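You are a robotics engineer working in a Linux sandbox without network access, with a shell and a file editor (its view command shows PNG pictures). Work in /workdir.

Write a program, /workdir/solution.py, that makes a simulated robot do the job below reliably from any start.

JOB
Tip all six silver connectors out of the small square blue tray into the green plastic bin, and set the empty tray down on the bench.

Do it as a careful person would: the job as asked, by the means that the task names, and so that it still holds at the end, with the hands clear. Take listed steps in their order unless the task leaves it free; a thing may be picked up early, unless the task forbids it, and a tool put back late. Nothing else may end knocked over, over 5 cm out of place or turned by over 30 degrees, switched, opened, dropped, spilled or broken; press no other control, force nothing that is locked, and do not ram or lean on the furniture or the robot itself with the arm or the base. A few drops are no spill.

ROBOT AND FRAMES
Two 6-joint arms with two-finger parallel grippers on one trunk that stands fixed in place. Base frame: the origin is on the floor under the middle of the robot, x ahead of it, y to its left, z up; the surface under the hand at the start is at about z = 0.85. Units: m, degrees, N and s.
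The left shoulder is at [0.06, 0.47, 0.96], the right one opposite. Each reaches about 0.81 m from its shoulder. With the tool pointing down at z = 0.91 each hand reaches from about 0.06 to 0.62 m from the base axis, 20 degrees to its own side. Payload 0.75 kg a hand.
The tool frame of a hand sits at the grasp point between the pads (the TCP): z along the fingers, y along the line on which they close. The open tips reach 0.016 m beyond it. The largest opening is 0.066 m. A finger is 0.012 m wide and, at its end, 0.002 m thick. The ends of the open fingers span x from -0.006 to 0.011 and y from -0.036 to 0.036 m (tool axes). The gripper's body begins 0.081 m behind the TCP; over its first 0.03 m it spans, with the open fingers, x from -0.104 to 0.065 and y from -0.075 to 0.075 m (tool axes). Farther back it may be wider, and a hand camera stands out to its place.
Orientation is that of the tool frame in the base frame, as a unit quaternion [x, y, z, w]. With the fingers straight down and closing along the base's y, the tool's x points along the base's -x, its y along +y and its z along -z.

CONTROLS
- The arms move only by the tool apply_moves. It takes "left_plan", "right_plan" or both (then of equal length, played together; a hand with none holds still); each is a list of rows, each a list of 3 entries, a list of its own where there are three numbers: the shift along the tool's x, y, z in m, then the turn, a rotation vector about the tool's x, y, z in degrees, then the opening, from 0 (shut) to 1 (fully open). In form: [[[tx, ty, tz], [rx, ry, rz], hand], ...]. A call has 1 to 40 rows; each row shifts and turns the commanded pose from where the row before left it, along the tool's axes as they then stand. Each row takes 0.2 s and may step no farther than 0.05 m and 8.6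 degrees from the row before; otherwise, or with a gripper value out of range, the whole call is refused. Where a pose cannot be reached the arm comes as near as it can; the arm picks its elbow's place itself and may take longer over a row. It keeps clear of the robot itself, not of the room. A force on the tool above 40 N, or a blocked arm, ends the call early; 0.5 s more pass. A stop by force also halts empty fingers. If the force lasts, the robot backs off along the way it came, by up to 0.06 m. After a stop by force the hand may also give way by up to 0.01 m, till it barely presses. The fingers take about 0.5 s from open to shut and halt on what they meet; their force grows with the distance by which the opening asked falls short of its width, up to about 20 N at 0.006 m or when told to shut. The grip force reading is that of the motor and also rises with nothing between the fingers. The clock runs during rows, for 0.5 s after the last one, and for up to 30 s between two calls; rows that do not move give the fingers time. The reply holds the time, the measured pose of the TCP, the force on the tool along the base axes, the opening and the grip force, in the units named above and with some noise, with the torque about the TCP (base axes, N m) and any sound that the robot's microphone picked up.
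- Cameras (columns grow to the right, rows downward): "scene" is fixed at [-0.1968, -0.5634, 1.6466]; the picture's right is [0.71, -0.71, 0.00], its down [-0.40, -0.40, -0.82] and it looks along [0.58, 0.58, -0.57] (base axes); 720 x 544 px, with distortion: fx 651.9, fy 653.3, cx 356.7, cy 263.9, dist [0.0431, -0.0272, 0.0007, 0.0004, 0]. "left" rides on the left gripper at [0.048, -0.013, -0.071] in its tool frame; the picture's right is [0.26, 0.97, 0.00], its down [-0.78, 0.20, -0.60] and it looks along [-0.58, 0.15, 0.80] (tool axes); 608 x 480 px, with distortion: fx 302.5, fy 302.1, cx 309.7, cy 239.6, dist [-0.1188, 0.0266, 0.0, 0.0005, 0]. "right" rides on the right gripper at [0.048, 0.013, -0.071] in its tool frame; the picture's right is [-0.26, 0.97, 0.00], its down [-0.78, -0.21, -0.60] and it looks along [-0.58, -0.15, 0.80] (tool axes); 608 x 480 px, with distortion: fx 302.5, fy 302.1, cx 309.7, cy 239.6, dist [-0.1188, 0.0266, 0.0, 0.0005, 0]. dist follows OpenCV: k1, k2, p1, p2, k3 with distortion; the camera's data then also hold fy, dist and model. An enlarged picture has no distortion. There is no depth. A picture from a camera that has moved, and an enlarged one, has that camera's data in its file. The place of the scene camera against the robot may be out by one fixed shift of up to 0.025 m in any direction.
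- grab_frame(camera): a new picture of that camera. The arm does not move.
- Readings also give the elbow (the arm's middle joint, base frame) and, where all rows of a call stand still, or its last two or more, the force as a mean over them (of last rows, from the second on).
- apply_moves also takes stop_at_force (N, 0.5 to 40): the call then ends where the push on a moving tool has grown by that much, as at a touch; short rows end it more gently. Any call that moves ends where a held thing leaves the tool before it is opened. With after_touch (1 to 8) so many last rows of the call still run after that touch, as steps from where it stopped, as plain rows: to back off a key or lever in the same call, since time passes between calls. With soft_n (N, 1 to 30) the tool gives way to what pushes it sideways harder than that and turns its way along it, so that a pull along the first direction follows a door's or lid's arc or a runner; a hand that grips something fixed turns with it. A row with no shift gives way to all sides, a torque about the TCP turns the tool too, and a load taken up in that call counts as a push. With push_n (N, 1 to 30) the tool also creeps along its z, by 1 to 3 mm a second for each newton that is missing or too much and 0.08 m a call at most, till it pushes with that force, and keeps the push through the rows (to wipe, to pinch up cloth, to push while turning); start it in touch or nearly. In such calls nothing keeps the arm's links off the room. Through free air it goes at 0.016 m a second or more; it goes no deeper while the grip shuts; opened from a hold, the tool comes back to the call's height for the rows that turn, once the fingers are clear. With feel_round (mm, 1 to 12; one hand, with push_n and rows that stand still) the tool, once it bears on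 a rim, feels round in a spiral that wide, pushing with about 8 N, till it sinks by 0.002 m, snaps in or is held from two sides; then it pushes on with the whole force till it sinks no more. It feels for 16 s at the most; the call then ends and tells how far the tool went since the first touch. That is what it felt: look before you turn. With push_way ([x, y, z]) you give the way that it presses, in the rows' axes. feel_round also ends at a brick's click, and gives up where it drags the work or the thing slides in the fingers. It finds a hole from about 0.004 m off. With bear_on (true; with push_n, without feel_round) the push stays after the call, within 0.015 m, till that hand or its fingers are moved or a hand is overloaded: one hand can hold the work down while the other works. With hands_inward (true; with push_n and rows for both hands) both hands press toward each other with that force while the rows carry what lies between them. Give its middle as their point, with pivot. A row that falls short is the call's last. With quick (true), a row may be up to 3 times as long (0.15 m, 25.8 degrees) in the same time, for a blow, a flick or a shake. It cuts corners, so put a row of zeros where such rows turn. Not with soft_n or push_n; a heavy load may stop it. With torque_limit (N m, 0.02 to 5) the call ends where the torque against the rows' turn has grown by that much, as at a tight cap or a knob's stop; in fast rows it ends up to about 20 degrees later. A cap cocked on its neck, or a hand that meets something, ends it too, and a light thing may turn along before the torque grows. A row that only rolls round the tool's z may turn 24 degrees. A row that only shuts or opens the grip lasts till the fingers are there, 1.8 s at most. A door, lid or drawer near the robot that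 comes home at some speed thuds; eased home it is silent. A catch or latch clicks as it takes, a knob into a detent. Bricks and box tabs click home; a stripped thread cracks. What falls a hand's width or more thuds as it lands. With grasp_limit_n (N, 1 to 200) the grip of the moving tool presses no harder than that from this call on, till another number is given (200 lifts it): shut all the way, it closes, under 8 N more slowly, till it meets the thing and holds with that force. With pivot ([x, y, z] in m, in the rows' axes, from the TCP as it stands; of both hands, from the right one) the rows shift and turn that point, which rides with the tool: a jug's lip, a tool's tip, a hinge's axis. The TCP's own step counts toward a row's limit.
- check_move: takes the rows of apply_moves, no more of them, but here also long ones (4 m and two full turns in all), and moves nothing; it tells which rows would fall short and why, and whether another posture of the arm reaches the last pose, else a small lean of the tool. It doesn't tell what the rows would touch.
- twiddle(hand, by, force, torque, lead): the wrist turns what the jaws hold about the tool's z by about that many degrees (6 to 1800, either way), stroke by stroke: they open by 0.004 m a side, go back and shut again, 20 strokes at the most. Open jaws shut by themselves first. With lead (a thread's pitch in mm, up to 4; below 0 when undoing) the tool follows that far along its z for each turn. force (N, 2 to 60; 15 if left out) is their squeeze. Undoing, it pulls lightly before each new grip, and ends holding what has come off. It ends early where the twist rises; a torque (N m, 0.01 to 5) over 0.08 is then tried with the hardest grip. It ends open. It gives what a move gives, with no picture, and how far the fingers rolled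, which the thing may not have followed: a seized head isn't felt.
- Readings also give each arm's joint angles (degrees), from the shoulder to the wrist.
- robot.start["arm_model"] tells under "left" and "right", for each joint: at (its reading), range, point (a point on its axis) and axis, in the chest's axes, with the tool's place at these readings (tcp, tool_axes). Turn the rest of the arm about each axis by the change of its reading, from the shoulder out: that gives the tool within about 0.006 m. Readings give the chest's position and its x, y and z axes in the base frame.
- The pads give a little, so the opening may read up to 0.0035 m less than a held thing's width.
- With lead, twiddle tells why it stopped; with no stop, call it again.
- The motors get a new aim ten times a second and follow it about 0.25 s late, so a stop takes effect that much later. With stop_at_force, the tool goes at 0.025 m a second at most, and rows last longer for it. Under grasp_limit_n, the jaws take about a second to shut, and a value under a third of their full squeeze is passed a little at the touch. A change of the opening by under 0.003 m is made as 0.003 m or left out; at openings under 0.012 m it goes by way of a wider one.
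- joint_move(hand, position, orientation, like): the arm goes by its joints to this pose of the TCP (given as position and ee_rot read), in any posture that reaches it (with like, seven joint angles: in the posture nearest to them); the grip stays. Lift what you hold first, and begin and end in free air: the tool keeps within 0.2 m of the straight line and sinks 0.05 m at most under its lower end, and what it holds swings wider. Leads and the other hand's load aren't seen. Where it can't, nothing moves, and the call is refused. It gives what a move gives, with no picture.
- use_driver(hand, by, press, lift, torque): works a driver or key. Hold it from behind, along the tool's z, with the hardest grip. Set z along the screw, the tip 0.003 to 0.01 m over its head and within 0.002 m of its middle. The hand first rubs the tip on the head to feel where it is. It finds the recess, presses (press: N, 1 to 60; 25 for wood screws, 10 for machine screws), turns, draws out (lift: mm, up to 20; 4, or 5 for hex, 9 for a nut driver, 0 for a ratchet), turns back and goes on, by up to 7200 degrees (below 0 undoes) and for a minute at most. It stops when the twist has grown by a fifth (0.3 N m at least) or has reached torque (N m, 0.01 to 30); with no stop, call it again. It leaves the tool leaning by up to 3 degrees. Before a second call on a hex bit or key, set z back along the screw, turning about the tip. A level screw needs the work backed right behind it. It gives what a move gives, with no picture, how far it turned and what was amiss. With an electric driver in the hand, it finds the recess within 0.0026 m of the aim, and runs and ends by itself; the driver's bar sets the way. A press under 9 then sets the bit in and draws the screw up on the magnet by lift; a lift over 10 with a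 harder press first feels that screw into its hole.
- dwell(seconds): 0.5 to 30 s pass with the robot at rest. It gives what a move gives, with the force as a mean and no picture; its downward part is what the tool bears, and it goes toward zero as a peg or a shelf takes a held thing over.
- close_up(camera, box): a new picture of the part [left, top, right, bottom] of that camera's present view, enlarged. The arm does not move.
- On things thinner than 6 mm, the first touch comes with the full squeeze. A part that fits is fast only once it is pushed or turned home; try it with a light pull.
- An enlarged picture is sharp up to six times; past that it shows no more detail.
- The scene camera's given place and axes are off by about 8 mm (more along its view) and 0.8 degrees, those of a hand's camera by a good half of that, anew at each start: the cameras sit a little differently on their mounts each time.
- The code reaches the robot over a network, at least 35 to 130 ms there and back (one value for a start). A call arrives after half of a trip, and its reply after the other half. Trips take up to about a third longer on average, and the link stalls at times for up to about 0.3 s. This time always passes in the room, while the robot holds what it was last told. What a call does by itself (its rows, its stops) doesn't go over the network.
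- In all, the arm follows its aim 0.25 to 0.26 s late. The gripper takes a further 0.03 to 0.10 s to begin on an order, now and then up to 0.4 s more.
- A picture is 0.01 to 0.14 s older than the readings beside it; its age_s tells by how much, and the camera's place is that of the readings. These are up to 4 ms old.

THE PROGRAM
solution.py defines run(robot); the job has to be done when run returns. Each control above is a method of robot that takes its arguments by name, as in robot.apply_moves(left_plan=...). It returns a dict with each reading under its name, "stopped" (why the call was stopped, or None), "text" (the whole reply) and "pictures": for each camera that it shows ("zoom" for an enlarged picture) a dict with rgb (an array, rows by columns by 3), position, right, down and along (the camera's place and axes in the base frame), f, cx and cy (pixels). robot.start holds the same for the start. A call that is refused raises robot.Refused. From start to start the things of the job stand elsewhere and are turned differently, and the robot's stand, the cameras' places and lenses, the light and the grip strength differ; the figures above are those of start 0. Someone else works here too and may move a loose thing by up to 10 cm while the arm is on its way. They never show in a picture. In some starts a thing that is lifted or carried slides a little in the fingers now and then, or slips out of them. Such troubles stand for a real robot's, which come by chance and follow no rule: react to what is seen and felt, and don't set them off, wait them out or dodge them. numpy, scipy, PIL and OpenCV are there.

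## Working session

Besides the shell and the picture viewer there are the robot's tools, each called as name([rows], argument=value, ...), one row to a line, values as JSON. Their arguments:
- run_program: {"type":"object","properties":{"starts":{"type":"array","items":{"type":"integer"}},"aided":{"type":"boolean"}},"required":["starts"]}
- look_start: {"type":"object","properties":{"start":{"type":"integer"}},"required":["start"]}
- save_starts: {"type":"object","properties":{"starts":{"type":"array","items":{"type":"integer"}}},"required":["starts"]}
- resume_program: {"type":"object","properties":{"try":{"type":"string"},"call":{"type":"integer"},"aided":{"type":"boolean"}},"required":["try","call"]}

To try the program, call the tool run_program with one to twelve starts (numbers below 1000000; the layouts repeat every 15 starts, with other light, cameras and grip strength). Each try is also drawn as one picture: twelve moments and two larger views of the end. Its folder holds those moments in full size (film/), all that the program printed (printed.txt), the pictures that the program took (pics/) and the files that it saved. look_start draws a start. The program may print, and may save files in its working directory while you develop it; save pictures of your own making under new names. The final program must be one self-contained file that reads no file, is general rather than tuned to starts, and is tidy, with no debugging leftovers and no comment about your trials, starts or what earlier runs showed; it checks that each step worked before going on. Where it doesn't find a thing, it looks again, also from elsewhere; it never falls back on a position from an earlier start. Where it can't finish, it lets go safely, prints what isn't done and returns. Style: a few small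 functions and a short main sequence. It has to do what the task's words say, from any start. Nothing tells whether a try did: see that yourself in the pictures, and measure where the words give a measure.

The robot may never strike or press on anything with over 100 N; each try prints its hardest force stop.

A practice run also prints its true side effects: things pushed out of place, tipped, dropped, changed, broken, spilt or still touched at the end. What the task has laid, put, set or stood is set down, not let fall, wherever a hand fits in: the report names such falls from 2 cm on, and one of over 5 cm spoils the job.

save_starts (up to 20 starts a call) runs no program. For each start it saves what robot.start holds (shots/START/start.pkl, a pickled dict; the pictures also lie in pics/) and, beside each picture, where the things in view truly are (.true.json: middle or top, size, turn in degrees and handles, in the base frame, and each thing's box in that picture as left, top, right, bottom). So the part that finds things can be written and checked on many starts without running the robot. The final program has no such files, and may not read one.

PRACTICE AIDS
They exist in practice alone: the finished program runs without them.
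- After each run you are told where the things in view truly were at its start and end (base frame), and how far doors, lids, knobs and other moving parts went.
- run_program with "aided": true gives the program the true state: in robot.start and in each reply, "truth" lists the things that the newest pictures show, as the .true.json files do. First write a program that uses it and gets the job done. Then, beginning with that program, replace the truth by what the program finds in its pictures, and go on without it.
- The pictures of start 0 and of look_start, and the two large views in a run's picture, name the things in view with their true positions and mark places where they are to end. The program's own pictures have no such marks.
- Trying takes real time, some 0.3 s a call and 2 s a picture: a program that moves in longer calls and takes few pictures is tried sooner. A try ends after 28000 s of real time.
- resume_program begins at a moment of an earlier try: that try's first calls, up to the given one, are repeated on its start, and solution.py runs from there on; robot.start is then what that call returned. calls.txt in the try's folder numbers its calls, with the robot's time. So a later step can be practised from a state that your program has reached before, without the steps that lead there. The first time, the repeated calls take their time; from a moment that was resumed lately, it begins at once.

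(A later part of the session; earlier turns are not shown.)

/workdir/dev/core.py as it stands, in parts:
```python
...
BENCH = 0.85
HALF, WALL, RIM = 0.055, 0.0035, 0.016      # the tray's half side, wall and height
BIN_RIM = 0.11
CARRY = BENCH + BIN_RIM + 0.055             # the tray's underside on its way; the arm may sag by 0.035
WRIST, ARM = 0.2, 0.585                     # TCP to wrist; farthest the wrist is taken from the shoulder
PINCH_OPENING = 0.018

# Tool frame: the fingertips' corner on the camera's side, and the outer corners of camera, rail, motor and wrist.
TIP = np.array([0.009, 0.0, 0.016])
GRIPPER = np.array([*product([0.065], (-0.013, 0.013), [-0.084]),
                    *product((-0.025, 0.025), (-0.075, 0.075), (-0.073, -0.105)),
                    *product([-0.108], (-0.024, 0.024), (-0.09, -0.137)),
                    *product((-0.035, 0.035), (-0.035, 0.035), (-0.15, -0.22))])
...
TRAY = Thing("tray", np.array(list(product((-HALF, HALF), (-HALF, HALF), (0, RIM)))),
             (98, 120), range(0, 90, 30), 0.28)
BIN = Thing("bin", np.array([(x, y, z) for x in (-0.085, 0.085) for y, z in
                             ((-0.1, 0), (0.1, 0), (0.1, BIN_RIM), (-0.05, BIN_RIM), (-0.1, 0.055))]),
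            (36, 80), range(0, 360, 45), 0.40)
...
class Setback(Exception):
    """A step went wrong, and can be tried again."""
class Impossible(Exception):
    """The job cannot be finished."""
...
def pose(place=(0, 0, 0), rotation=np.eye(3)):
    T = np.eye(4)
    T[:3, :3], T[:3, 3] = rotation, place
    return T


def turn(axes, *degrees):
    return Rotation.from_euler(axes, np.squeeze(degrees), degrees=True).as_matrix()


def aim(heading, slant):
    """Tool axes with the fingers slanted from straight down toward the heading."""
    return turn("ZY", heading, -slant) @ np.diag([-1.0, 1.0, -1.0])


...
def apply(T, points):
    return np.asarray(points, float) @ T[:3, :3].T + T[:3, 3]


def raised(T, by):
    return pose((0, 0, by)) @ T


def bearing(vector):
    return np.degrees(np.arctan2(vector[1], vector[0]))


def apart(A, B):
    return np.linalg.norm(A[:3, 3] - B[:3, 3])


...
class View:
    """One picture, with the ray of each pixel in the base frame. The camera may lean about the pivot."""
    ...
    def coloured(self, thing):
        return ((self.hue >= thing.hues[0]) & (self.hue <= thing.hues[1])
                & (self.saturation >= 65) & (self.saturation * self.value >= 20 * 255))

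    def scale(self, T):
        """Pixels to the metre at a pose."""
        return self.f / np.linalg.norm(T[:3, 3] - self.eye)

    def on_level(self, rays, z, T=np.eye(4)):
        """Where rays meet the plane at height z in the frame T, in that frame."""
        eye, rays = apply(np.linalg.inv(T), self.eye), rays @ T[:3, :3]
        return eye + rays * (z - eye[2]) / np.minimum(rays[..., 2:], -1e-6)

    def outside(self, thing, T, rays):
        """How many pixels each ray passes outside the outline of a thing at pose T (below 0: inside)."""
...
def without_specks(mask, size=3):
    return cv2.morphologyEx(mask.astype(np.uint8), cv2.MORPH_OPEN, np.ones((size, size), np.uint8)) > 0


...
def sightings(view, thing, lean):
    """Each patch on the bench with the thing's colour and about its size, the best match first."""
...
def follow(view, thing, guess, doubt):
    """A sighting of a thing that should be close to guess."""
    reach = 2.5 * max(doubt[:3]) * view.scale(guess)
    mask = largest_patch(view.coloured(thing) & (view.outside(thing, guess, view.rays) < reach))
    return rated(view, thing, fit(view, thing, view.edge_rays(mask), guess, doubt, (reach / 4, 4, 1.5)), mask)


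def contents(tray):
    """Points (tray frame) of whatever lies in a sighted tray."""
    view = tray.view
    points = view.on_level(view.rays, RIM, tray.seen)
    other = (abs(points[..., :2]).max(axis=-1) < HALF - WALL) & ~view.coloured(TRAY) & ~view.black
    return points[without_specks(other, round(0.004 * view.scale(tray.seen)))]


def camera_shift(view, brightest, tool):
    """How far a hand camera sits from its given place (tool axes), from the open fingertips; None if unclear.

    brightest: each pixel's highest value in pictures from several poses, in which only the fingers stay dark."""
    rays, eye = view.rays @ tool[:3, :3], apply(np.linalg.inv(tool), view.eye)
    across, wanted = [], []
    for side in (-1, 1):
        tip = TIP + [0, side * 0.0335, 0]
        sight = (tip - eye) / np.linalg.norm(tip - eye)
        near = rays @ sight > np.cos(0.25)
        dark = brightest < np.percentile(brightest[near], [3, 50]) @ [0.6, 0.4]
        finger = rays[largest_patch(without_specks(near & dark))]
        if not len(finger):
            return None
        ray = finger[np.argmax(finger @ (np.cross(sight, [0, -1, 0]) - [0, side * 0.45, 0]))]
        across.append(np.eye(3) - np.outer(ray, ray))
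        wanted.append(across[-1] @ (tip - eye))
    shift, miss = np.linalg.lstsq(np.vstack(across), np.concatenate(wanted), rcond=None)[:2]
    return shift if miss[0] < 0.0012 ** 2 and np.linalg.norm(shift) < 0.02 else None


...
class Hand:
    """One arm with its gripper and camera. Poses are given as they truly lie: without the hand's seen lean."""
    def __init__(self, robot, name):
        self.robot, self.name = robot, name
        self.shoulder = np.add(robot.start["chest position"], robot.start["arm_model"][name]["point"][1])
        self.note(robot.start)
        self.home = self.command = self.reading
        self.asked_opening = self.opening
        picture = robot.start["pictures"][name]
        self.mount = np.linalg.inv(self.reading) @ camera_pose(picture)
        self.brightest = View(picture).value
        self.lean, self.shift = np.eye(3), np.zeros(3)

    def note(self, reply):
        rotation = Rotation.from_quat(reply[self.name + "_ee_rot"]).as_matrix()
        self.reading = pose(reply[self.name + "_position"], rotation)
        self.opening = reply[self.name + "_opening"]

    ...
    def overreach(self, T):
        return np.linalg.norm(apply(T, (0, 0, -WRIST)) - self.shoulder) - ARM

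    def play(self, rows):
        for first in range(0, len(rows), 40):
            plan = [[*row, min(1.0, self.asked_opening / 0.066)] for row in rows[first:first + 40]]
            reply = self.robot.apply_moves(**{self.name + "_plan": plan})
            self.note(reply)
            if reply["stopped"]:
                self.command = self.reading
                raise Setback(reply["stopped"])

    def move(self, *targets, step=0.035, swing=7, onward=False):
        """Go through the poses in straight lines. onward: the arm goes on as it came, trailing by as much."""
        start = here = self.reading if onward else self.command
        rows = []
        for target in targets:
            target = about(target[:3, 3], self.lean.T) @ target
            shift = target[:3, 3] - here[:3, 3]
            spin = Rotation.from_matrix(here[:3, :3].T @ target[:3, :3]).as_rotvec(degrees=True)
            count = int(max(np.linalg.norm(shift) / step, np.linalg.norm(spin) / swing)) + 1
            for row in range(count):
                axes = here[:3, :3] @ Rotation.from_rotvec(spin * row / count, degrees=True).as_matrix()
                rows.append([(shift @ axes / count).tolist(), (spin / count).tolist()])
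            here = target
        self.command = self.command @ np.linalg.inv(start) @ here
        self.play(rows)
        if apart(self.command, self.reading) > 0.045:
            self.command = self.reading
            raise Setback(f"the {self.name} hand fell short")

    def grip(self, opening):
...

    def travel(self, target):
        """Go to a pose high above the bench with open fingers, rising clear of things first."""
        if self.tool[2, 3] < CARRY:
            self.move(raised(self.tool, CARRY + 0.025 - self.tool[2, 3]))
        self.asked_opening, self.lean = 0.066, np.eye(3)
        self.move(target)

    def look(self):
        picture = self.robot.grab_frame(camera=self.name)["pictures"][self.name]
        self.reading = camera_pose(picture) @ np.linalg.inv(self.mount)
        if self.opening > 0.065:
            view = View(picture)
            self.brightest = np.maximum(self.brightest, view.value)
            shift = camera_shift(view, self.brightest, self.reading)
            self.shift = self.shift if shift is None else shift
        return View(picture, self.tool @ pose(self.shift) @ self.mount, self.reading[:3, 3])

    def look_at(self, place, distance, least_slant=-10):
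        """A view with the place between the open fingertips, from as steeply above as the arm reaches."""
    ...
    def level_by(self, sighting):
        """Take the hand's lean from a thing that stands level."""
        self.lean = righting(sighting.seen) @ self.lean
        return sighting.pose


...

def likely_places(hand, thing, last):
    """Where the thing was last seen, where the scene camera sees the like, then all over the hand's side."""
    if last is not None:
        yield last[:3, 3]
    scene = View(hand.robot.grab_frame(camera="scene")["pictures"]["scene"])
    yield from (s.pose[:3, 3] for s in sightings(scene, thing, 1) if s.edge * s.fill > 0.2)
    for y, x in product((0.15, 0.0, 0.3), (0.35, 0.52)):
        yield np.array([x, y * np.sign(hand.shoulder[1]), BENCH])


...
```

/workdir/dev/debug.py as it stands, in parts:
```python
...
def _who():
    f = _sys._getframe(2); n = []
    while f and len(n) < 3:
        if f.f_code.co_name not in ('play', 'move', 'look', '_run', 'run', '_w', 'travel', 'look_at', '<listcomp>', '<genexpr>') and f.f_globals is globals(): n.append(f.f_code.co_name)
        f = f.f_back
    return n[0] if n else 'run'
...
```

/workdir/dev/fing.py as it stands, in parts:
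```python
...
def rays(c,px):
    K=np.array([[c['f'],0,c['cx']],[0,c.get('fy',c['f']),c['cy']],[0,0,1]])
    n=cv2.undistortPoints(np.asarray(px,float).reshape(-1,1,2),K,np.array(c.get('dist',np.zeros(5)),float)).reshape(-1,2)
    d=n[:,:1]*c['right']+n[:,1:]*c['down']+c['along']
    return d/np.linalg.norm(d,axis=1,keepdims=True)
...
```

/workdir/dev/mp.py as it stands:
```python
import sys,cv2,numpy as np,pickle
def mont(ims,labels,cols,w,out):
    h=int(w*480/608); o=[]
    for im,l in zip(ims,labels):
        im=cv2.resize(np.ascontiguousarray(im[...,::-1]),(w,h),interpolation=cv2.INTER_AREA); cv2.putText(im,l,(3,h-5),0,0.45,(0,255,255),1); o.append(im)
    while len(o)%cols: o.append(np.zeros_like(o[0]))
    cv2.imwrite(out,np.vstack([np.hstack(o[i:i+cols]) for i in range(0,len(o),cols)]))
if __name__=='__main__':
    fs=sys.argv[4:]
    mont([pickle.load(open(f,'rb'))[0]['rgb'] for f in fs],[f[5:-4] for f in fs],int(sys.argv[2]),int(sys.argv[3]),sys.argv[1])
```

```bash
cd /workdir; python dev/ev.py 008 | cut -c1-200; sed -n 8,50p runs/008_start2/log.txt | sed "s/\[('tray.*//; s/\[(' bin.*//" | cut -c1-130; sed -n 8,16p runs/008_start11/log.txt | sed "s/\[('tray.*//" | cut -c1-130; cd dev; python mp.py a.png 4 400 ../runs/008_start2/p00{6,8}.pkl ../runs/008_start11/p00{6,8}.pkl
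```

```text
008_start1 in 6/6 | C [-14.2, -54.2, 23.9] [ 1 -1 7] dy 1 o 0.0022 held [-1.6 3.2] e 0.46 f 0.97 tip [ 9.1 -52.7 7.7] | Done; 
008_start2 in 0/6 | C [-14.5, -57.1, 23.2] [ 5 2 19] dy 0 o 0.0 | Trying again: the fingers did not get the tray's wall; Trying again: the tray is no longer where it was; Not done: the right hand fell
008_start3 in 6/6 | C [-14., -55.8, 23.] [ 0 -2 6] dy 2 o 0.002 held [-4.7 2. ] e 0.60 f 0.96 tip [ 6.5 -50.6 6.9] | Done; 
008_start4 in 6/6 | C [-13.8, -55.5, 23.7] [ 1 -1 8] dy 0 o 0.0021 held [-3.6 2.4] e 0.43 f 0.95 tip [ 6.6 -47.8 13.6] | Done; 
008_start6 in 6/6 | C [-14.6, -57.3, 22.7] [3 0 8] dy 3 o 0.0024 held [-1.8 5.1] e 0.38 f 0.94 tip [ 5.3 -49. 11.4] | Done; 
008_start7 in 6/6 | C [-13.6, -55., 23.1] [ 2 -1 9] dy 1 o 0.002 held [-1.4 3.4] e 0.40 f 0.94 tip [ 4.2 -47.3 12.2] | Done; 
008_start9 in 6/6 | C [-13.5, -54., 23.5] [ 1 -1 7] dy 3 o 0.002 held [-1. 5.8] e 0.51 f 0.93 tip [ 8.1 -49. 11.2] | Done; 
008_start11 in 0/6 | C [-16.9, -54.6, 23.9] [ 4 0 19] dy 0 o 0.0 | C [-63.8, -47.6, 61.1] [-49 16 43] dy 0 o 0.0176 | Trying again: the fingers did not get the tray's wall; Trying again: the right han
008_start13 in 6/6 | C [-13.6, -54.9, 23.2] [ 2 -2 7] dy 2 o 0.0021 held [0.8 0.5] e 0.60 f 0.96 tip [ 7.3 -56.1 4.4] | Done; 
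008_start14 in 6/6 | C [-13.7, -55.2, 23.5] [ 1 -1 7] dy 2 o 0.0021 held [-1.7 3.6] e 0.46 f 0.94 tip [ 6.4 -48.7 9.6] | Done; 
5 PIC left watch_bin 
     see bin [0.394  0.1492 0.8546] yaw -17.9 lean [-1.7  0.4] e 1.00 f 0.99
6 PIC scene likely_places 
     see tray [ 0.5567 -0.5547  0.851 ] yaw 87.8 lean [1.4 0.2] e 0.95 f 0.76 tip [ 63.8 266.3 319.5]
     see tray [ 0.392  -0.1496  0.8533] yaw 0.3 lean [ 0.5 -0. ] e 0.83 f 0.87 tip [-102.3 -323.4  298.5]
7 7.0 r find 8 [0.5269, -0.5242, 1.0412] trail [-1  1  0] o 0.0659 F [-26.0, 4.0, -10.7]   
8 PIC right find 
     see tray [ 0.5611 -0.4678  0.8458] yaw 88.3 lean [-0.4  1.2] e 0.53 f 0.67 tip [-55.9  44.2 180.8]
9 8.4 r find 3 [0.5287, -0.4456, 1.0354] trail [ 1 -2 -5] o 0.0659 F [15.9, 1.2, 8.4]   
10 PIC right find 
     see tray [ 0.555  -0.4629  0.8598] yaw 88.4 lean [-1.5  0.6] e 0.95 f 0.77 tip [ 16.8  38.8 161.2]
11 PIC left unmoved 
     see bin [0.3942 0.149  0.8546] yaw -17.8 lean [-1.7  0.4] e 1.00 f 0.98
12 11.2 r pinch 9 [0.455, -0.5106, 0.9482] trail [ 4  5 -3] o 0.0659 F [14.4, -1.1, -1.7]   
13 PIC right pinch 
     see tray [ 0.554  -0.4723  0.8545] yaw -2.7 lean [2.6 0.1] e 0.81 f 0.84 tip [-91.6 -43.5  76.5]
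14 13.1 r pinch 5 [0.4931, -0.5213, 0.9194] trail [-1  3  2] o 0.0184 F [-11.2, 4.3, 2.1]   
15 PIC right pinch 
     see tray [ 0.5597 -0.4709  0.8579] yaw -2.5 lean [ 0.1 -0.2] e 0.69 f 0.84 tip [-58.5 -53.4  44.6]
16 14.3 r pinch 3 [0.5244, -0.5252, 0.9039] trail [-2  3  0] o 0.0184 F [-10.2, 2.1, 5.6]   
17 PIC right pinch 
     see tray [ 0.5616 -0.4715  0.8595] yaw -2.7 lean [ 0.1 -0.1] e 0.68 f 0.84 tip [-28.4 -55.2  27.5]
18 15.4 r pinch 2 [0.5391, -0.528, 0.8999] trail [-2  1  0] o 0.0184 F [-12.6, 2.1, 2.3]   
19 PIC right pinch 
     see tray [ 0.5628 -0.4721  0.8601] yaw -3.2 lean [ 0. -0.] e 0.37 f 0.80 tip [-14.5 -57.1  23.2]
20 17.3 r pinch 6 [0.5674, -0.5264, 0.8925] trail [ 5  2 19] o 0.0184 F [-9.7, 1.1, 15.7]   
21 18.6 r grip 3 [0.5677, -0.5274, 0.8912] trail [ 5  1 18] o 0.0 F [-8.8, 1.9, 14.4]   
22 19.9 r grip 3 [0.5678, -0.5287, 0.8908] trail [ 6 -1 17] o 0.0176 F [-6.6, -1.8, 12.1]   
23 21.8 r find 5 [0.5731, -0.5276, 1.0199] trail [  5   1 -20] o 0.018 F [0.0, -0.2, -9.1]   
24 24.4 r find 10 [0.526, -0.4381, 1.0514] trail [5 1 1] o 0.0659 F [-24.8, -2.6, -11.1]   
25 PIC right find 
     see tray [ 0.5525 -0.4473  0.8612] yaw 87.7 lean [-1.7  0.4] e 0.94 f 0.77 tip [  7.6  39.1 176. ]
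26 PIC left unmoved 
     see bin [0.3941 0.149  0.8546] yaw -17.9 lean [-1.7  0.4] e 1.00 f 0.98
27 27.1 r pinch 9 [0.4511, -0.4937, 0.9495] trail [ 3  5 -3] o 0.0659 F [13.7, -0.3, -1.9]   
28 PIC right pinch 
     see tray [ 0.5503 -0.461   0.8526] yaw -4.3 lean [1.9 0.5] e 0.82 f 0.83 tip [-91.5 -40.6  79.8]
29 29.2 r pinch 5 [0.4893, -0.5085, 0.9196] trail [0 3 4] o 0.0176 F [-9.0, 2.5, 3.0]   
30 PIC right pinch 
31 30.5 r grip 3 [0.4896, -0.5086, 0.9198] trail [1 3 4] o 0.0176 F [-8.2, 3.1, 1.7]   
32 31.3 r find 4 [0.4897, -0.5088, 0.9198] trail [   0    0 -120] o 0.0176 F [-0.7, 2.6, 0.3]   
33 32.8 l find 5 [0.3008, 0.18, 1.1463] trail [-2  0 -3] o 0.0659 F [-12.0, 13.6, -14.4]   
34 PIC left find 
     see bin [0.4017 0.0754 0.8477] yaw 87.0 lean [2.9 0.3] e 0.99 f 0.98
6 PIC scene likely_places 
     see tray [ 0.5812 -0.5435  0.8465] yaw 88.1 lean [2.8 0.1] e 0.98 f 0.74 tip [ 39.7 290.3 351.8]
     see tray [ 0.4171 -0.174   0.8445] yaw 90.0 lean [ 1.7 -0.1] e 0.67 f 0.70 tip [-310.8  126.7  331.5]
7 7.7 r find 8 [0.533, -0.5081, 1.0381] trail [-3  3 -2] o 0.066 F [-24.9, 2.2, -11.5]   
8 PIC right find 
     see tray [ 0.559  -0.477   0.8599] yaw 2.4 lean [ 2.3 -0.8] e 0.84 f 0.72 tip [-37.1 -29.5 162.8]
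9 8.9 r find 2 [0.5258, -0.4517, 1.0512] trail [-1 -1  0] o 0.066 F [-27.3, -0.3, -12.1]   
10 PIC right find 
```

View /workdir/dev/a.png

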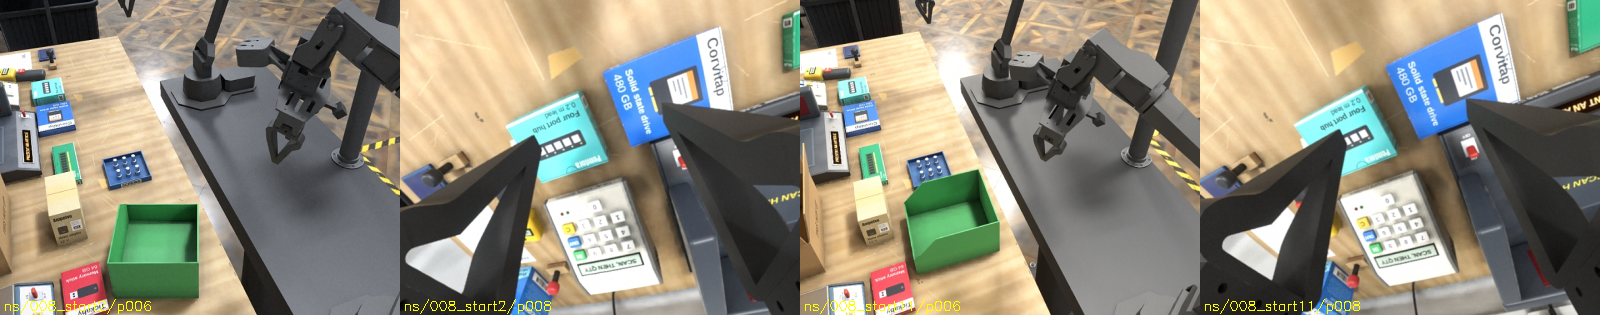

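```bash
cd /workdir/dev; cat > t7.py <<'EOF'
from core import *
import pickle,glob,json,re
np.set_printoptions(precision=2,suppress=True,linewidth=170)
def feats(s,rgb):
    v=s.view; out=v.outside(TRAY,s.seen,v.rays)/v.scale(s.seen); blue=v.coloured(TRAY)
    ins=out<0; pts=v.on_level(v.rays,RIM,s.seen); top=(abs(pts[...,:2]).max(-1)<HALF-WALL)&(v.rays[...,2]<0)
    other=top&~blue&~v.black
    d=cv2.distanceTransform(other.astype('u1'),cv2.DIST_L2,3).max()/v.scale(s.seen)*1000
    ring=(out>.004)&(out<.03)&~v.black
    vb=np.median(v.value[ins&blue]) if (ins&blue).any() else 0
    return [s.edge,s.fill,d,other.sum()/v.scale(s.seen)**2*1e4,vb/np.percentile(v.value,80),vb/np.median(v.value[ring]),np.median(v.saturation[ins&blue]),np.median(v.hue[ins&blue]),(s.pose[2,3]-.85)*1000]
R={}
def add(kind,pic,truth,tag):
    v=View(pic); T={x['name']:np.array(x['centre'][:2]) for x in truth if 'centre' in x}
    for s in sightings(v,TRAY,1 if kind=='scene' else 3):
        if s.edge*s.fill<.35: continue
        p=s.pose[:2,3]; n='tray' if 'screws tray' in T and np.linalg.norm(p-T['screws tray'])<.07 else 'other'
        k=kind if kind=='scene' else ('top' if np.linalg.norm(v.eye[:2]-p)<.17 and v.eye[2]>1.05 else 'far')
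        R.setdefault((k,n),[]).append((feats(s,pic['rgb']),tag,p))
for s in range(20):
    d=pickle.load(open(f'../shots/{s}/start.pkl','rb')); add('scene',d['pictures']['scene'],json.load(open(f'../shots/{s}/pics/000_scene.true.json'))['things'],s)
for f in glob.glob('../runs/006*/[ac][01].pkl'):
    if 'c0' in f or 'a1' in f: continue
    c,z,r=pickle.load(open(f,'rb')); add('hand',c,z['truth'],f)
for dd in glob.glob('../runs/00[78]*'):
    for n in re.findall(r'^(\d+) PIC right find',open(dd+'/log.txt').read(),re.M):
        c,t=pickle.load(open(f'{dd}/p{int(n):03d}.pkl','rb')); add('hand',c,t,dd+n)
print('edge fill hole area v/p80 v/ring sat hue dz')
for k in sorted(R):
    A=np.array([x[0] for x in R[k]]); print(k,len(A)); print('   min',A.min(0)); print('   med',np.median(A,0)); print('   max',A.max(0))
for x in R[('top','other')]: print(np.array(x[0]),x[1],x[2])
EOF
python t7.py
cat > ../solution.py <<'EOF'
def run(robot):
    print(robot.start['right_joint angles'], robot.start['right_position'])
    import numpy as np
    from scipy.spatial.transform import Rotation as R
    a=R.from_quat(robot.start['right_ee_rot']).as_matrix()
    rows=[[(np.array([0,0,.03])@a).tolist(),[0,0,0],.27]]*4
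    print(robot.check_move(right_plan=rows)['text'])
    r=robot.apply_moves(right_plan=rows); print({k:v for k,v in r.items() if k not in('text',) and not k.startswith('left')})
    r=robot.joint_move(hand='right',position=(np.array(r['right_position'])+[0,0,.12]).tolist(),orientation=r['right_ee_rot'],like=[0,-19,0,90,0,108,0]); print({k:v for k,v in r.items() if k not in('text',) and not k.startswith('left')})
EOF
```

```text
edge fill hole area v/p80 v/ring sat hue dz
('far', 'other') 13
   min [  0.56   0.56   2.91   0.61   0.44   0.48  66.   105.    -1.21]
   med [  0.71   0.66   9.13   5.01   0.52   1.1   95.   107.     0.08]
   max [  0.91   0.91  23.25  41.67   1.03   1.88 171.   112.     6.88]
('scene', 'other') 8
   min [  0.58   0.66   0.     0.     1.03   1.1  141.   107.    -3.37]
   med [  0.96   0.78  13.47  13.58   1.15   1.29 162.   108.     0.45]
   max [  1.     0.97  25.41  36.75   1.31   1.56 177.   109.     2.6 ]
('scene', 'tray') 20
   min [  0.67   0.7    3.3    2.56   0.6    0.61 103.   107.    -7.85]
   med [  1.     0.91   5.68   8.13   0.82   0.79 133.   108.    -2.06]
   max [  1.     0.93   8.29  23.7    0.95   0.93 156.   110.     4.64]
('top', 'other') 6
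   min [  0.61   0.67  20.64  27.64   0.93   1.16 170.   107.     3.74]
   med [  0.91   0.76  21.04  28.04   0.96   1.22 173.5  108.     5.68]
   max [  0.95   0.77  23.8   41.97   1.04   1.28 183.   109.     8.96]
('top', 'tray') 43
   min [  0.86   0.88   0.     0.     0.57   0.66 118.   107.    -6.16]
   med [  1.     0.92   5.76   9.58   0.75   0.81 150.   108.     1.21]
   max [  1.     0.99   8.23  16.31   0.97   1.02 165.   109.     6.4 ]
[  0.61   0.67  23.8   41.97   1.04   1.23 170.   107.     8.96] ../runs/008_start28 [ 0.56 -0.48]
[  0.95   0.76  21.01  27.91   0.95   1.17 183.   109.     6.89] ../runs/008_start210 [ 0.56 -0.46]
[  0.94   0.77  20.71  27.69   0.96   1.16 179.   109.     7.89] ../runs/008_start225 [ 0.55 -0.45]
[  0.84   0.72  23.34  36.79   1.03   1.28 173.   108.     4.47] ../runs/008_start118 [ 0.56 -0.47]
[  0.95   0.76  21.06  27.64   0.93   1.22 174.   108.     3.78] ../runs/008_start1110 [ 0.56 -0.46]
[  0.88   0.77  20.64  28.18   0.97   1.22 172.   108.     3.74] ../runs/008_start1125 [ 0.56 -0.44]
```

resume_program(try="008_start2", call=31)

```text
start 2: the program ran to its end; ended at 34 s after 3 calls; force stops 0; side effects: none; picture: runs/009_start2/film.png
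truly, at the start (base frame, m): screws tray middle [0.4, -0.15, 0.858], turned -180.0 degrees; returns bin middle [0.39, 0.14, 0.905], turned -20.0 degrees; camera connector middle [0.425, -0.128, 0.867], turned -180.0 degrees; camera connector middle [0.4, -0.128, 0.867], turned -180.0 degrees; camera connector middle [0.375, -0.128, 0.867], turned -180.0 degrees; camera connector middle [0.425, -0.172, 0.867], turned -180.0 degrees; camera connector middle [0.4, -0.172, 0.867], turned -180.0 degrees; camera connector middle [0.375, -0.172, 0.867], turned -180.0 degrees; charger box middle [0.565, 0.395, 0.91], turned -86.0 degrees; solid state drive box middle [0.557, -0.455, 0.861], turned 0.0 degrees; mouse box middle [0.57, 0.545, 0.875], turned 0.0 degrees; hub box middle [0.565, -0.615, 0.865], turned -90.0 degrees; battery box middle [0.565, 0.285, 0.877], turned -96.0 degrees; scan station power switch middle [0.643, -0.465, 0.892], turned to 50.0 degrees (shut 0.0, open 50.0)
truly, at the end (base frame, m): screws tray middle [0.4, -0.15, 0.858], turned -180.0 degrees; returns bin middle [0.39, 0.14, 0.905], turned -20.0 degrees; camera connector middle [0.425, -0.128, 0.867], turned -180.0 degrees; camera connector middle [0.4, -0.128, 0.867], turned -180.0 degrees; camera connector middle [0.375, -0.128, 0.867], turned -180.0 degrees; camera connector middle [0.425, -0.172, 0.867], turned -180.0 degrees; camera connector middle [0.4, -0.172, 0.867], turned -180.0 degrees; camera connector middle [0.375, -0.172, 0.867], turned -180.0 degrees; solid state drive box middle [0.555, -0.44, 0.861], turned -1.0 degrees; hub box middle [0.565, -0.615, 0.865], turned -90.0 degrees; scan station power switch middle [0.643, -0.465, 0.892], turned to 50.0 degrees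 (shut 0.0, open 50.0); stock terminal 0 key middle [0.681, -0.609, 0.883], slid to -0.0 (shut 0.0, open 0.004); stock terminal 1 key middle [0.705, -0.58, 0.892], slid to -0.0 (shut 0.0, open 0.004); stock terminal 2 key middle [0.705, -0.609, 0.892], slid to -0.0 (shut 0.0, open 0.004); stock terminal 4 key middle [0.729, -0.58, 0.901], slid to -0.0 (shut 0.0, open 0.004); stock terminal 3 key middle [0.705, -0.638, 0.892], slid to -0.0 (shut 0.0, open 0.004)
truly, parts that move: scan station power switch turns from 0 (shut) to 50 (open) degrees: 50 at the start, 50 to 50 on the way, 50 at the end; parcel scale power switch turns from 0 (shut) to 50 (open) degrees: 50 at the start, 50 to 50 on the way, 50 at the end; parcel scale tare key slides from 0 (shut) to 4 (open) mm: -0 at the start, -0 to -0 on the way, -0 at the end; stock terminal 0 key slides from 0 (shut) to 4 (open) mm: -0 at the start, -0 to -0 on the way, -0 at the end; stock terminal 1 key slides from 0 (shut) to 4 (open) mm: -0 at the start, -0 to -0 on the way, -0 at the end; stock terminal 2 key slides from 0 (shut) to 4 (open) mm: -0 at the start, -0 to -0 on the way, -0 at the end; stock terminal 4 key slides from 0 (shut) to 4 (open) mm: -0 at the start, -0 to -0 on the way, -0 at the end; stock terminal 3 key slides from 0 (shut) to 4 (open) mm: -0 at the start, -0 to -0 on the way, -0 at the end
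[-6.4, 1.0, 0.0, 131.9, 93.7, 2.8, -93.9] [0.4897, -0.5084, 0.92]
right hand would fall short: row 1, 2, 3 (row 1: the arm can't take that pose from this posture; short by 0.025 m and 0.0 degrees; another posture of the arm reaches the last pose)
{'stopped': None, 'time': 31.5, 'right_position': [0.4897, -0.5085, 0.9199], 'right_ee_rot': [0.038, 0.915, -0.001, 0.402], 'right_force': [-1.1, 1.7, -0.8], 'right_wrist_torque': [-0.13, 0.03, -0.25], 'right_opening': 0.0176, 'right_grip_force': 0.1, 'right_joint angles': [-6.5, 1.0, 0.0, 131.9, 92.7, 2.9, -93.2], 'right_elbow': [0.1239, -0.4772, 1.259], 'right hand out of reach, approached as far as the arm can': "row 1 (row 1: the arm can't take that pose from this posture; short by 0.025 m and 0.0 degrees)", "right joints allow a turn about the tool's z of": [290.0, -100.0], 'chest position': [-0.0001, -0.0001, 0.96], 'chest axes': [[1.0, 0.0, 0.0], [0.0, 1.0, 0.0], [0.0, 0.0, 1.0]], 'pictures': {}}
{'stopped': None, 'time': 34.0, 'right_position': [0.4886, -0.5086, 1.0206], 'right_ee_rot': [0.039, 0.924, 0.001, 0.381], 'right_force': [1.1, -0.4, -10.2], 'right_wrist_torque': [0.03, -0.38, -0.05], 'right_opening': 0.0176, 'right_grip_force': 0.1, 'right_joint angles': [-6.5, -9.7, 0.0, 119.9, 6.9, 25.3, -6.8], 'right_elbow': [0.0679, -0.471, 1.266], 'chest position': [-0.0001, -0.0001, 0.96], 'chest axes': [[1.0, 0.0, 0.0], [0.0, 1.0, 0.0], [0.0, 0.0, 1.0]], 'pictures': {}}
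```

```bash
cd /workdir/dev; cat > t8.py <<'EOF'
from core import *
from mp import mont
import pickle,glob,re
ims=[];labs=[]
for dd in sorted(glob.glob('../runs/00[78]*')):
    if 'Done' not in open(dd+'/printed.txt').read(): continue
    c,t=pickle.load(open(sorted(glob.glob(dd+'/p0*.pkl'))[-1],'rb')); v=View(c); s=sightings(v,BIN,3)[0]
    ys,xs=np.nonzero(v.outside(BIN,s.seen,v.rays)<0); x,y=int(xs.mean()),max(int(ys.mean()),120)
    ims.append(c['rgb'][y-120:y+120,x-152:x+152]); labs.append(dd[8:])
mont(ims,labs,5,380,'a.png')
EOF
python t8.py
```

```text
(no output)
```

View /workdir/dev/a.png

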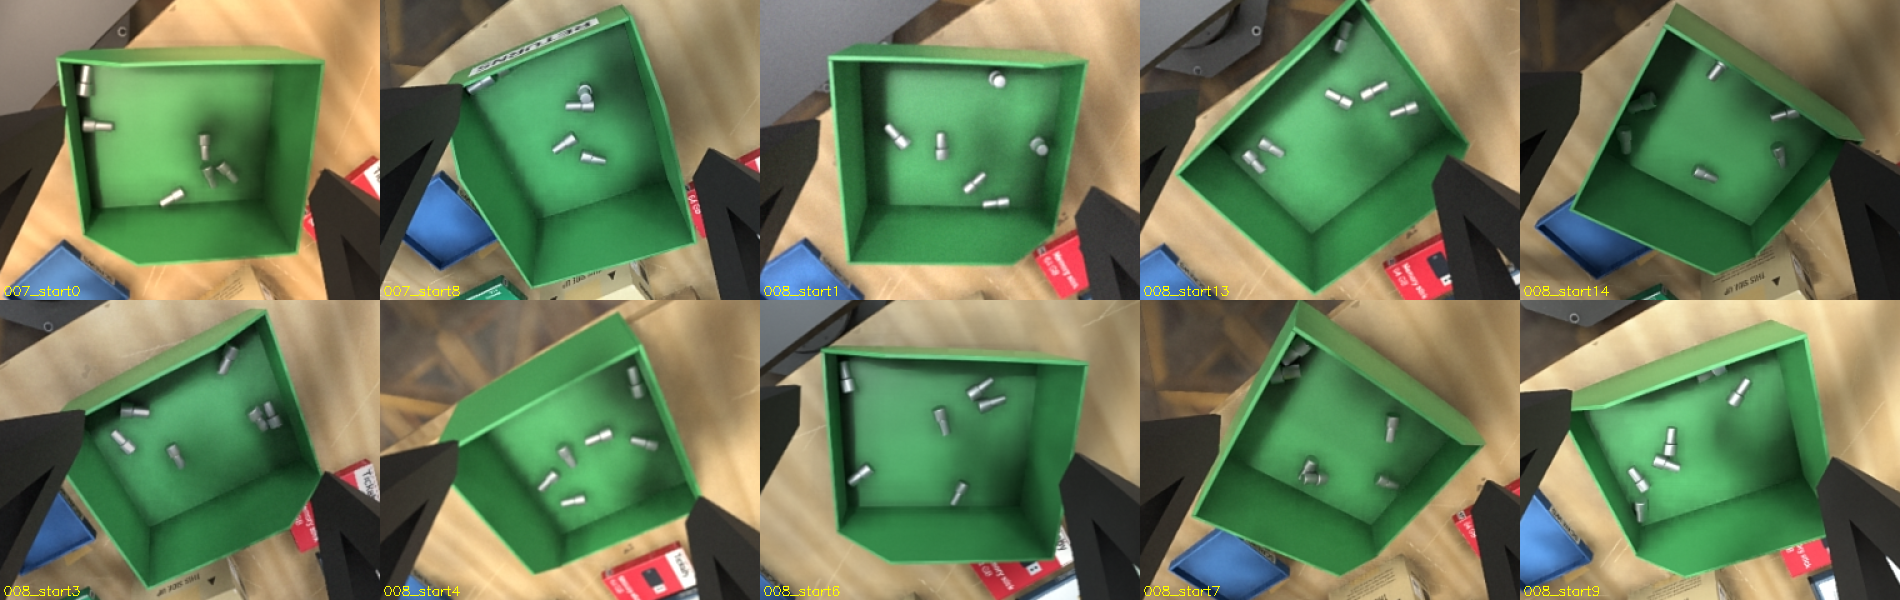

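```bash
cd /workdir/dev; python - <<'EOF'
s=open('core.py').read()
a=s.index('def contents(tray)'); b=s.index('def camera_shift')
s=s[:a]+'''def contents(tray, least=0.004):
    """Points (tray frame) of whatever lies in a sighted tray and is at least so wide."""
    view = tray.view
    points = view.on_level(view.rays, RIM, tray.seen)
    other = (abs(points[..., :2]).max(axis=-1) < HALF - WALL) & ~view.coloured(TRAY) & ~view.black
    return points[without_specks(other, round(least * view.scale(tray.seen)))]


def is_tray(sighting):
    """Connectors hide little of a tray; a blue carton has a broad label."""
    return sighting.fill > 0.78 and not len(contents(sighting, 0.026))


def is_full_tray(sighting):
    return is_tray(sighting) and len(contents(sighting)) > 0


def is_bin(sighting):
    return sighting.fill > 0.75


'''+s[b:]
s=s.replace('''        self.home = self.command = self.reading
''','''        self.home = self.command = self.reading
        self.home_joints = robot.start[name + "_joint angles"]
''')
s=s.replace('''    def play(self, rows):''','''    def wrist_bend(self, T):
        """Degrees between forearm and tool. Near 0 the wrist has to spin round to follow."""
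        to_wrist = apply(T, (0, 0, -WRIST)) - self.shoulder
        rise = np.arctan2(to_wrist[2], np.hypot(*to_wrist[:2])) - np.arccos(min(1, np.linalg.norm(to_wrist) / 0.606))
        forearm = turn("ZY", bearing(to_wrist), -np.degrees(rise))[:, 0]
        return np.degrees(np.arccos(forearm @ T[:3, 2]))

    def play(self, rows):''')
s=s.replace('''            if reply["stopped"]:
                self.command = self.reading
                raise Setback(reply["stopped"])
''','''            if reply["stopped"] or "out of reach" in reply["text"]:
                self.command = self.reading
                raise Setback(reply["stopped"] or f"the {self.name} hand fell short")
''')
s=s.replace('''        if apart(self.command, self.reading) > 0.045:
            self.command = self.reading
            raise Setback(f"the {self.name} hand fell short")
''','')
a=s.index('    def travel('); b=s.index('    def look(self)')
s=s[:a]+'''    def move_freely(self, target):
        """Move the empty hand straight, or by its joints where the arm's posture is in the way."""
        try:
            self.move(target)
        except Setback:
            self.note(self.robot.joint_move(hand=self.name, position=target[:3, 3].tolist(), like=self.home_joints,
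                                            orientation=Rotation.from_matrix(target[:3, :3]).as_quat().tolist()))
            self.command = target

    def travel(self, target):
        """Go to a pose high above the bench with open fingers, rising clear of things first."""
        self.lean = np.eye(3)
        if self.tool[2, 3] < CARRY:
            self.move_freely(raised(self.tool, CARRY + 0.025 - self.tool[2, 3]))
        self.asked_opening = OPEN
        self.move_freely(target)

'''+s[b:]
s=s.replace("PINCH_OPENING = 0.018","OPEN, AJAR = 0.066, 0.018                   # the fingers' opening: full, and astride the tray's wall").replace("PINCH_OPENING","AJAR").replace("self.asked_opening / 0.066","self.asked_opening / OPEN").replace("self.opening > 0.065","self.opening > OPEN - 0.001")
a=s.index('def likely_places')
s=s[:a]+'''def likely_places(hand, thing, wanted, last):
    """Where the thing was last seen, where the scene camera sees the like, then all over the hand's side."""
    if last is not None:
        yield last[:3, 3]
    scene = View(hand.robot.grab_frame(camera="scene")["pictures"]["scene"])
    found = [s for s in sightings(scene, thing, 1) if s.edge * s.fill > 0.2]
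    yield from (s.pose[:3, 3] for s in sorted(found, key=lambda s: not wanted(s)))
    for y, x in product((0.15, 0.0, 0.3), (0.35, 0.52)):
        yield np.array([x, y * np.sign(hand.shoulder[1]), BENCH])


def find(hand, thing, wanted, last=None):
    """A clear sighting from above by the hand's camera."""
    visited = []
    for likely in likely_places(hand, thing, wanted, last):
        queue = [likely]
        while queue and len(visited) < 16:
            place = queue.pop(0)
            if any(np.linalg.norm(place - other) < 0.03 for other in visited):
                continue
            visited.append(place)
            found = sightings(hand.look_at(place, thing.distance), thing, 3)
            for s in found:
                if np.linalg.norm(s.pose[:3, 3] - place) < 0.06 and s.edge > 0.7 and wanted(s):
                    return s
            queue += [s.pose[:3, 3] for s in found if s.edge * s.fill > 0.35]
    raise Impossible(f"the {thing.name} was not found")


class BinWatch:
    """Finds the bin from above, then keeps it in sight from aside."""

    def __init__(self, hand):
        self.hand, self.pose = hand, None
        self.locate()

    def locate(self):
        self.pose = find(self.hand, BIN, is_bin, self.pose).pose
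        view = self.hand.look_at(self.pose[:3, 3] + [0, 0, BIN_RIM / 2], 0.46, least_slant=15)
        self.seen = follow(view, BIN, self.pose, (0.015, 0.015, 0.006, 4, 3)).seen

    def moved(self):
        now = follow(self.hand.look(), BIN, self.seen, (0.01, 0.01, 0.001, 2, 0.1))
        return apart(now.seen, self.seen) > 0.012 or now.edge * now.fill < 0.35

    def in_the_way(self, points):
        """Whether any point is in or close to the bin."""
        near = abs(apply(np.linalg.inv(self.pose), points)) < BIN.corners.max(axis=0) + 0.02
        return near.all(axis=1).any()


def grip_pose(wall, back=0.0, up=0.0):
    """The tool, in the tray's frame, slanted along +x with its fingers astride the wall at +y (1) or -y (-1)."""
    axes = aim(0, 50)
    return pose([0.004 - back, wall * (HALF - WALL / 2 + 0.003), 0.004 + up] - axes @ TIP, axes)


def choose_grip(hand, tray, watch, rank):
    """The tray's pose, turned so that its +x is the way to come in, and the wall to pinch."""
    points, options = contents(tray), []
    for quarter, wall in product(range(0, 360, 90), (-1, 1)):
        turned = tray.pose @ pose(rotation=turn("z", quarter))
        way = [turned @ grip_pose(wall, back, up) for back, up in (*APPROACH, (0, 0), (0, CARRY - BENCH))]
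        if any(hand.overreach(T) > 0 or hand.wrist_bend(T) > 100 or watch.in_the_way(apply(T, GRIPPER)) for T in way):
            continue
        x, y, _ = (points @ turn("z", quarter)).T
        under_finger = np.sum((abs(x + 0.008) < 0.022) & (y * wall > HALF - 0.015)) / tray.view.scale(tray.seen) ** 2
        straight = min(hand.wrist_bend(T) for T in way) < 12
        options.append((abs(bearing(turned[:3, 0]) - 20) / 90 + (wall > 0) + 3 * straight + under_finger / 0.00005,
                        turned, wall))
    if not options:
        raise Impossible("the tray cannot be reached")
    return sorted(options, key=lambda option: option[0])[rank % len(options)][1:]


def pinch(hand, tray, wall):
    """Slide the fingers in astride the wall, looking at each stage, and shut them. Returns the tool's pose."""
    hand.move(tray @ grip_pose(wall, *APPROACH[0]))
    near = [s for s in sightings(hand.look(), TRAY, 3) if apart(s.pose, tray) < 0.05 and s.edge * s.fill > 0.4]
    if not near:
        raise Setback("the tray is no longer where it was")
    seen = hand.level_by(near[0])
    tray = seen @ pose(rotation=turn("z", 90 * round(bearing(seen[:3, :3].T @ tray[:3, 0]) / 90)))
    hand.asked_opening = AJAR
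    for stage, (back, up) in enumerate(APPROACH[1:]):
        hand.move(tray @ grip_pose(wall, back, up), step=0.012, onward=stage > 0)
        sighting = follow(hand.look(), TRAY, tray, (0.001, 0.008, 0.0005, 1, 0.1))
        if sighting.fill < 0.7 or sighting.edge < 0.25 or apart(sighting.pose, tray) > 0.015:
            raise Setback("the tray is no longer where it was")
        tray = hand.level_by(sighting)
    if abs((np.linalg.inv(tray) @ hand.tool - grip_pose(wall))[1, 3]) > 0.005:
        raise Setback("the fingers are not over the tray's wall")
    hand.move(tray @ grip_pose(wall, -0.002, -0.008), step=0.006, onward=True)
    hand.grip(0)
    if not hand.holds_wall:
        raise Setback("the fingers did not get the tray's wall")
    return hand.tool


def check_hold(hand, wall):
    """Make sure by feel and by sight that the tray is in the fingers."""
    held = follow(hand.look(), TRAY, hand.tool @ np.linalg.inv(grip_pose(wall)), (0.005, 0.005, 0.005, 3, 3))
    if not hand.holds_wall or held.fill < 0.7:
        raise Setback("the tray is not in the fingers")


def pour_pose(hand, bin_pose, wall, tilt):
    """The tool's pose with the tray rolled by tilt, its far lip over the bin's middle and all above the bin's rim."""
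    grip, rolled = grip_pose(wall), turn("x", wall * tilt)
    outward = bearing(bin_pose[:3, 3] - hand.shoulder)
    axes = turn("z", outward + wall * 25 - bearing(rolled @ grip[:3, 2])) @ rolled
    lip = np.array([0, -wall * HALF, RIM])
    lowest = ((np.vstack([TRAY.corners, apply(grip, GRIPPER)]) - lip) @ axes.T)[:, 2].min()
    height = np.interp(tilt, (0, 45), (CARRY, CARRY - 0.02)) - lowest
    tool = pose([*bin_pose[:2, 3], height] - axes @ lip, axes) @ grip
    short = max(0, 1.05 * hand.overreach(tool))
    if short > 0.045:
        raise Impossible("the bin is out of reach")
    return pose(turn("z", outward) @ [-short, 0, 0]) @ tool


def carry_to_bin(hand, watch, place, wall):
    for _ in range(3):
        hand.move(raised(place, CARRY - BENCH), step=0.02, swing=5)
        check_hold(hand, wall)
        if watch.moved():
            watch.locate()
        hand.move(pour_pose(hand, watch.pose, wall, 0), step=0.025, swing=5)
        if not watch.moved():
            return
    raise Setback("the bin does not stay where it is")


def tip_out(hand, bin_pose, wall):
    path = [pour_pose(hand, bin_pose, wall, tilt) for tilt in np.linspace(0, 120, 13)]
    hand.move(*path[1:], step=0.02, swing=4)
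    hand.grip(0)
    hand.move(*path[-2::-1])


def set_down(hand, watch, place, wall):
    """Put the held tray back where the tool pinched it, or as near as the bin allows, and let go."""
    if hand.tool[2, 3] > place[2, 3] + 0.06:
        hand.move(raised(place, CARRY - BENCH), step=0.025, swing=5)
    if watch.moved():
        watch.locate()
    body = np.vstack([GRIPPER, apply(np.linalg.inv(grip_pose(wall)), TRAY.corners)])
    while watch.in_the_way(apply(place, body)):
        place = pose(turn("z", bearing(place[:3, 3] - watch.pose[:3, 3])) @ [0.01, 0, 0]) @ place
    hand.move(raised(place, hand.tool[2, 3] - place[2, 3]), raised(place, 0.03), step=0.02)
    hand.move(raised(place, -0.003), step=0.007, onward=True)
    hand.grip(AJAR)


def pour_once(hand, watch, tray, rank):
    turned, wall = choose_grip(hand, tray, watch, rank)
    place = pinch(hand, turned, wall)
    try:
        carry_to_bin(hand, watch, place, wall)
        tip_out(hand, watch.pose, wall)
    finally:
        if hand.holds_wall:
            set_down(hand, watch, place, wall)


def empty_tray(hand, watch):
    """Pour till the tray is seen standing empty on the bench."""
    tray = find(hand, TRAY, is_full_tray)
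    for attempt in range(8):
        try:
            pour_once(hand, watch, tray, attempt // 2)
        except Setback as setback:
            print("Looking again:", setback)
            hand.grip(AJAR)
        tray = find(hand, TRAY, is_tray, tray.pose)
        if not len(contents(tray)):
            return
    raise Impossible("connectors are still in the tray")


def run(robot):
    hand, watcher = Hand(robot, "right"), Hand(robot, "left")
    try:
        watch = BinWatch(watcher)
        empty_tray(hand, watch)
        find(watcher, BIN, is_bin, watch.pose)
        print("Done")
    except (Impossible, Setback, robot.Refused) as reason:
        print("Not done:", reason)
    for each in (hand, watcher):
        try:
            each.travel(each.home)
        except robot.Refused as reason:
            print(f"The {each.name} hand is not back:", reason)
'''
s=s.replace("\n\n# Tool frame:","\nAPPROACH = ((0.10, 0.07), (0.055, 0.042), (0.03, 0.026), (0.018, 0.019))     # looks: how far back and up from the grip\n\n# Tool frame:",1)
open('core.py','w').write(s)
EOF
sed -i "s/'travel', 'look_at'/'travel', 'move_freely', 'look_at'/" debug.py
python - <<'EOF'
import sys; sys.path.insert(0,'/workdir/dev')
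from core import *
import pickle,json
class Rb: pass
for s in range(20):
    r=Rb(); r.start=pickle.load(open(f'/workdir/shots/{s}/start.pkl','rb')); h=Hand(r,'right')
    T={x['name']:x for x in json.load(open(f'/workdir/shots/{s}/pics/000_scene.true.json'))['things']}
    c=np.array([*T['screws tray']['centre'][:2],.85]); v=View(r.start['pictures']['scene'])
    f=sorted([x for x in sightings(v,TRAY,1) if x.edge*x.fill>.2],key=lambda x:not is_full_tray(x))
    print(s,[(round(float(np.linalg.norm(x.pose[:3,3]-c)),2),bool(is_full_tray(x))) for x in f],[round(h.wrist_bend(pose(c)@grip_pose(-1,b,u))) for b,u in(APPROACH[0],(0,0),(0,.165))],end=' | ' if s%2==0 else '\n')
EOF
cat core.py debug.py > ../solution.py
```

```text
0 [(0.03, True), (0.37, False)] [63, 47, 61] | 1 [(0.02, True)] [65, 50, 65]
2 [(0.01, True), (0.43, False)] [54, 39, 52] | 3 [(0.04, True), (0.29, False)] [60, 47, 60]
4 [(0.02, True)] [27, 20, 32] | 5 [(0.02, True)] [57, 43, 56]
6 [(0.03, True)] [61, 44, 58] | 7 [(0.03, True)] [48, 35, 47]
8 [(0.03, True)] [48, 35, 47] | 9 [(0.03, True)] [57, 43, 56]
10 [(0.03, True), (0.62, False), (0.33, False)] [54, 39, 52] | 11 [(0.43, False), (0.03, False)] [54, 39, 52]
12 [(0.01, True), (0.37, False)] [63, 47, 61] | 13 [(0.01, True), (0.34, False)] [57, 43, 56]
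14 [(0.01, True)] [52, 39, 52] | 15 [(0.01, True), (0.35, False)] [63, 47, 61]
16 [(0.03, True), (0.28, False)] [65, 50, 65] | 17 [(0.02, True), (0.31, False)] [54, 39, 52]
18 [(0.43, True), (0.04, False)] [60, 47, 60] | 19 [(0.02, True)] [27, 20, 32]
```

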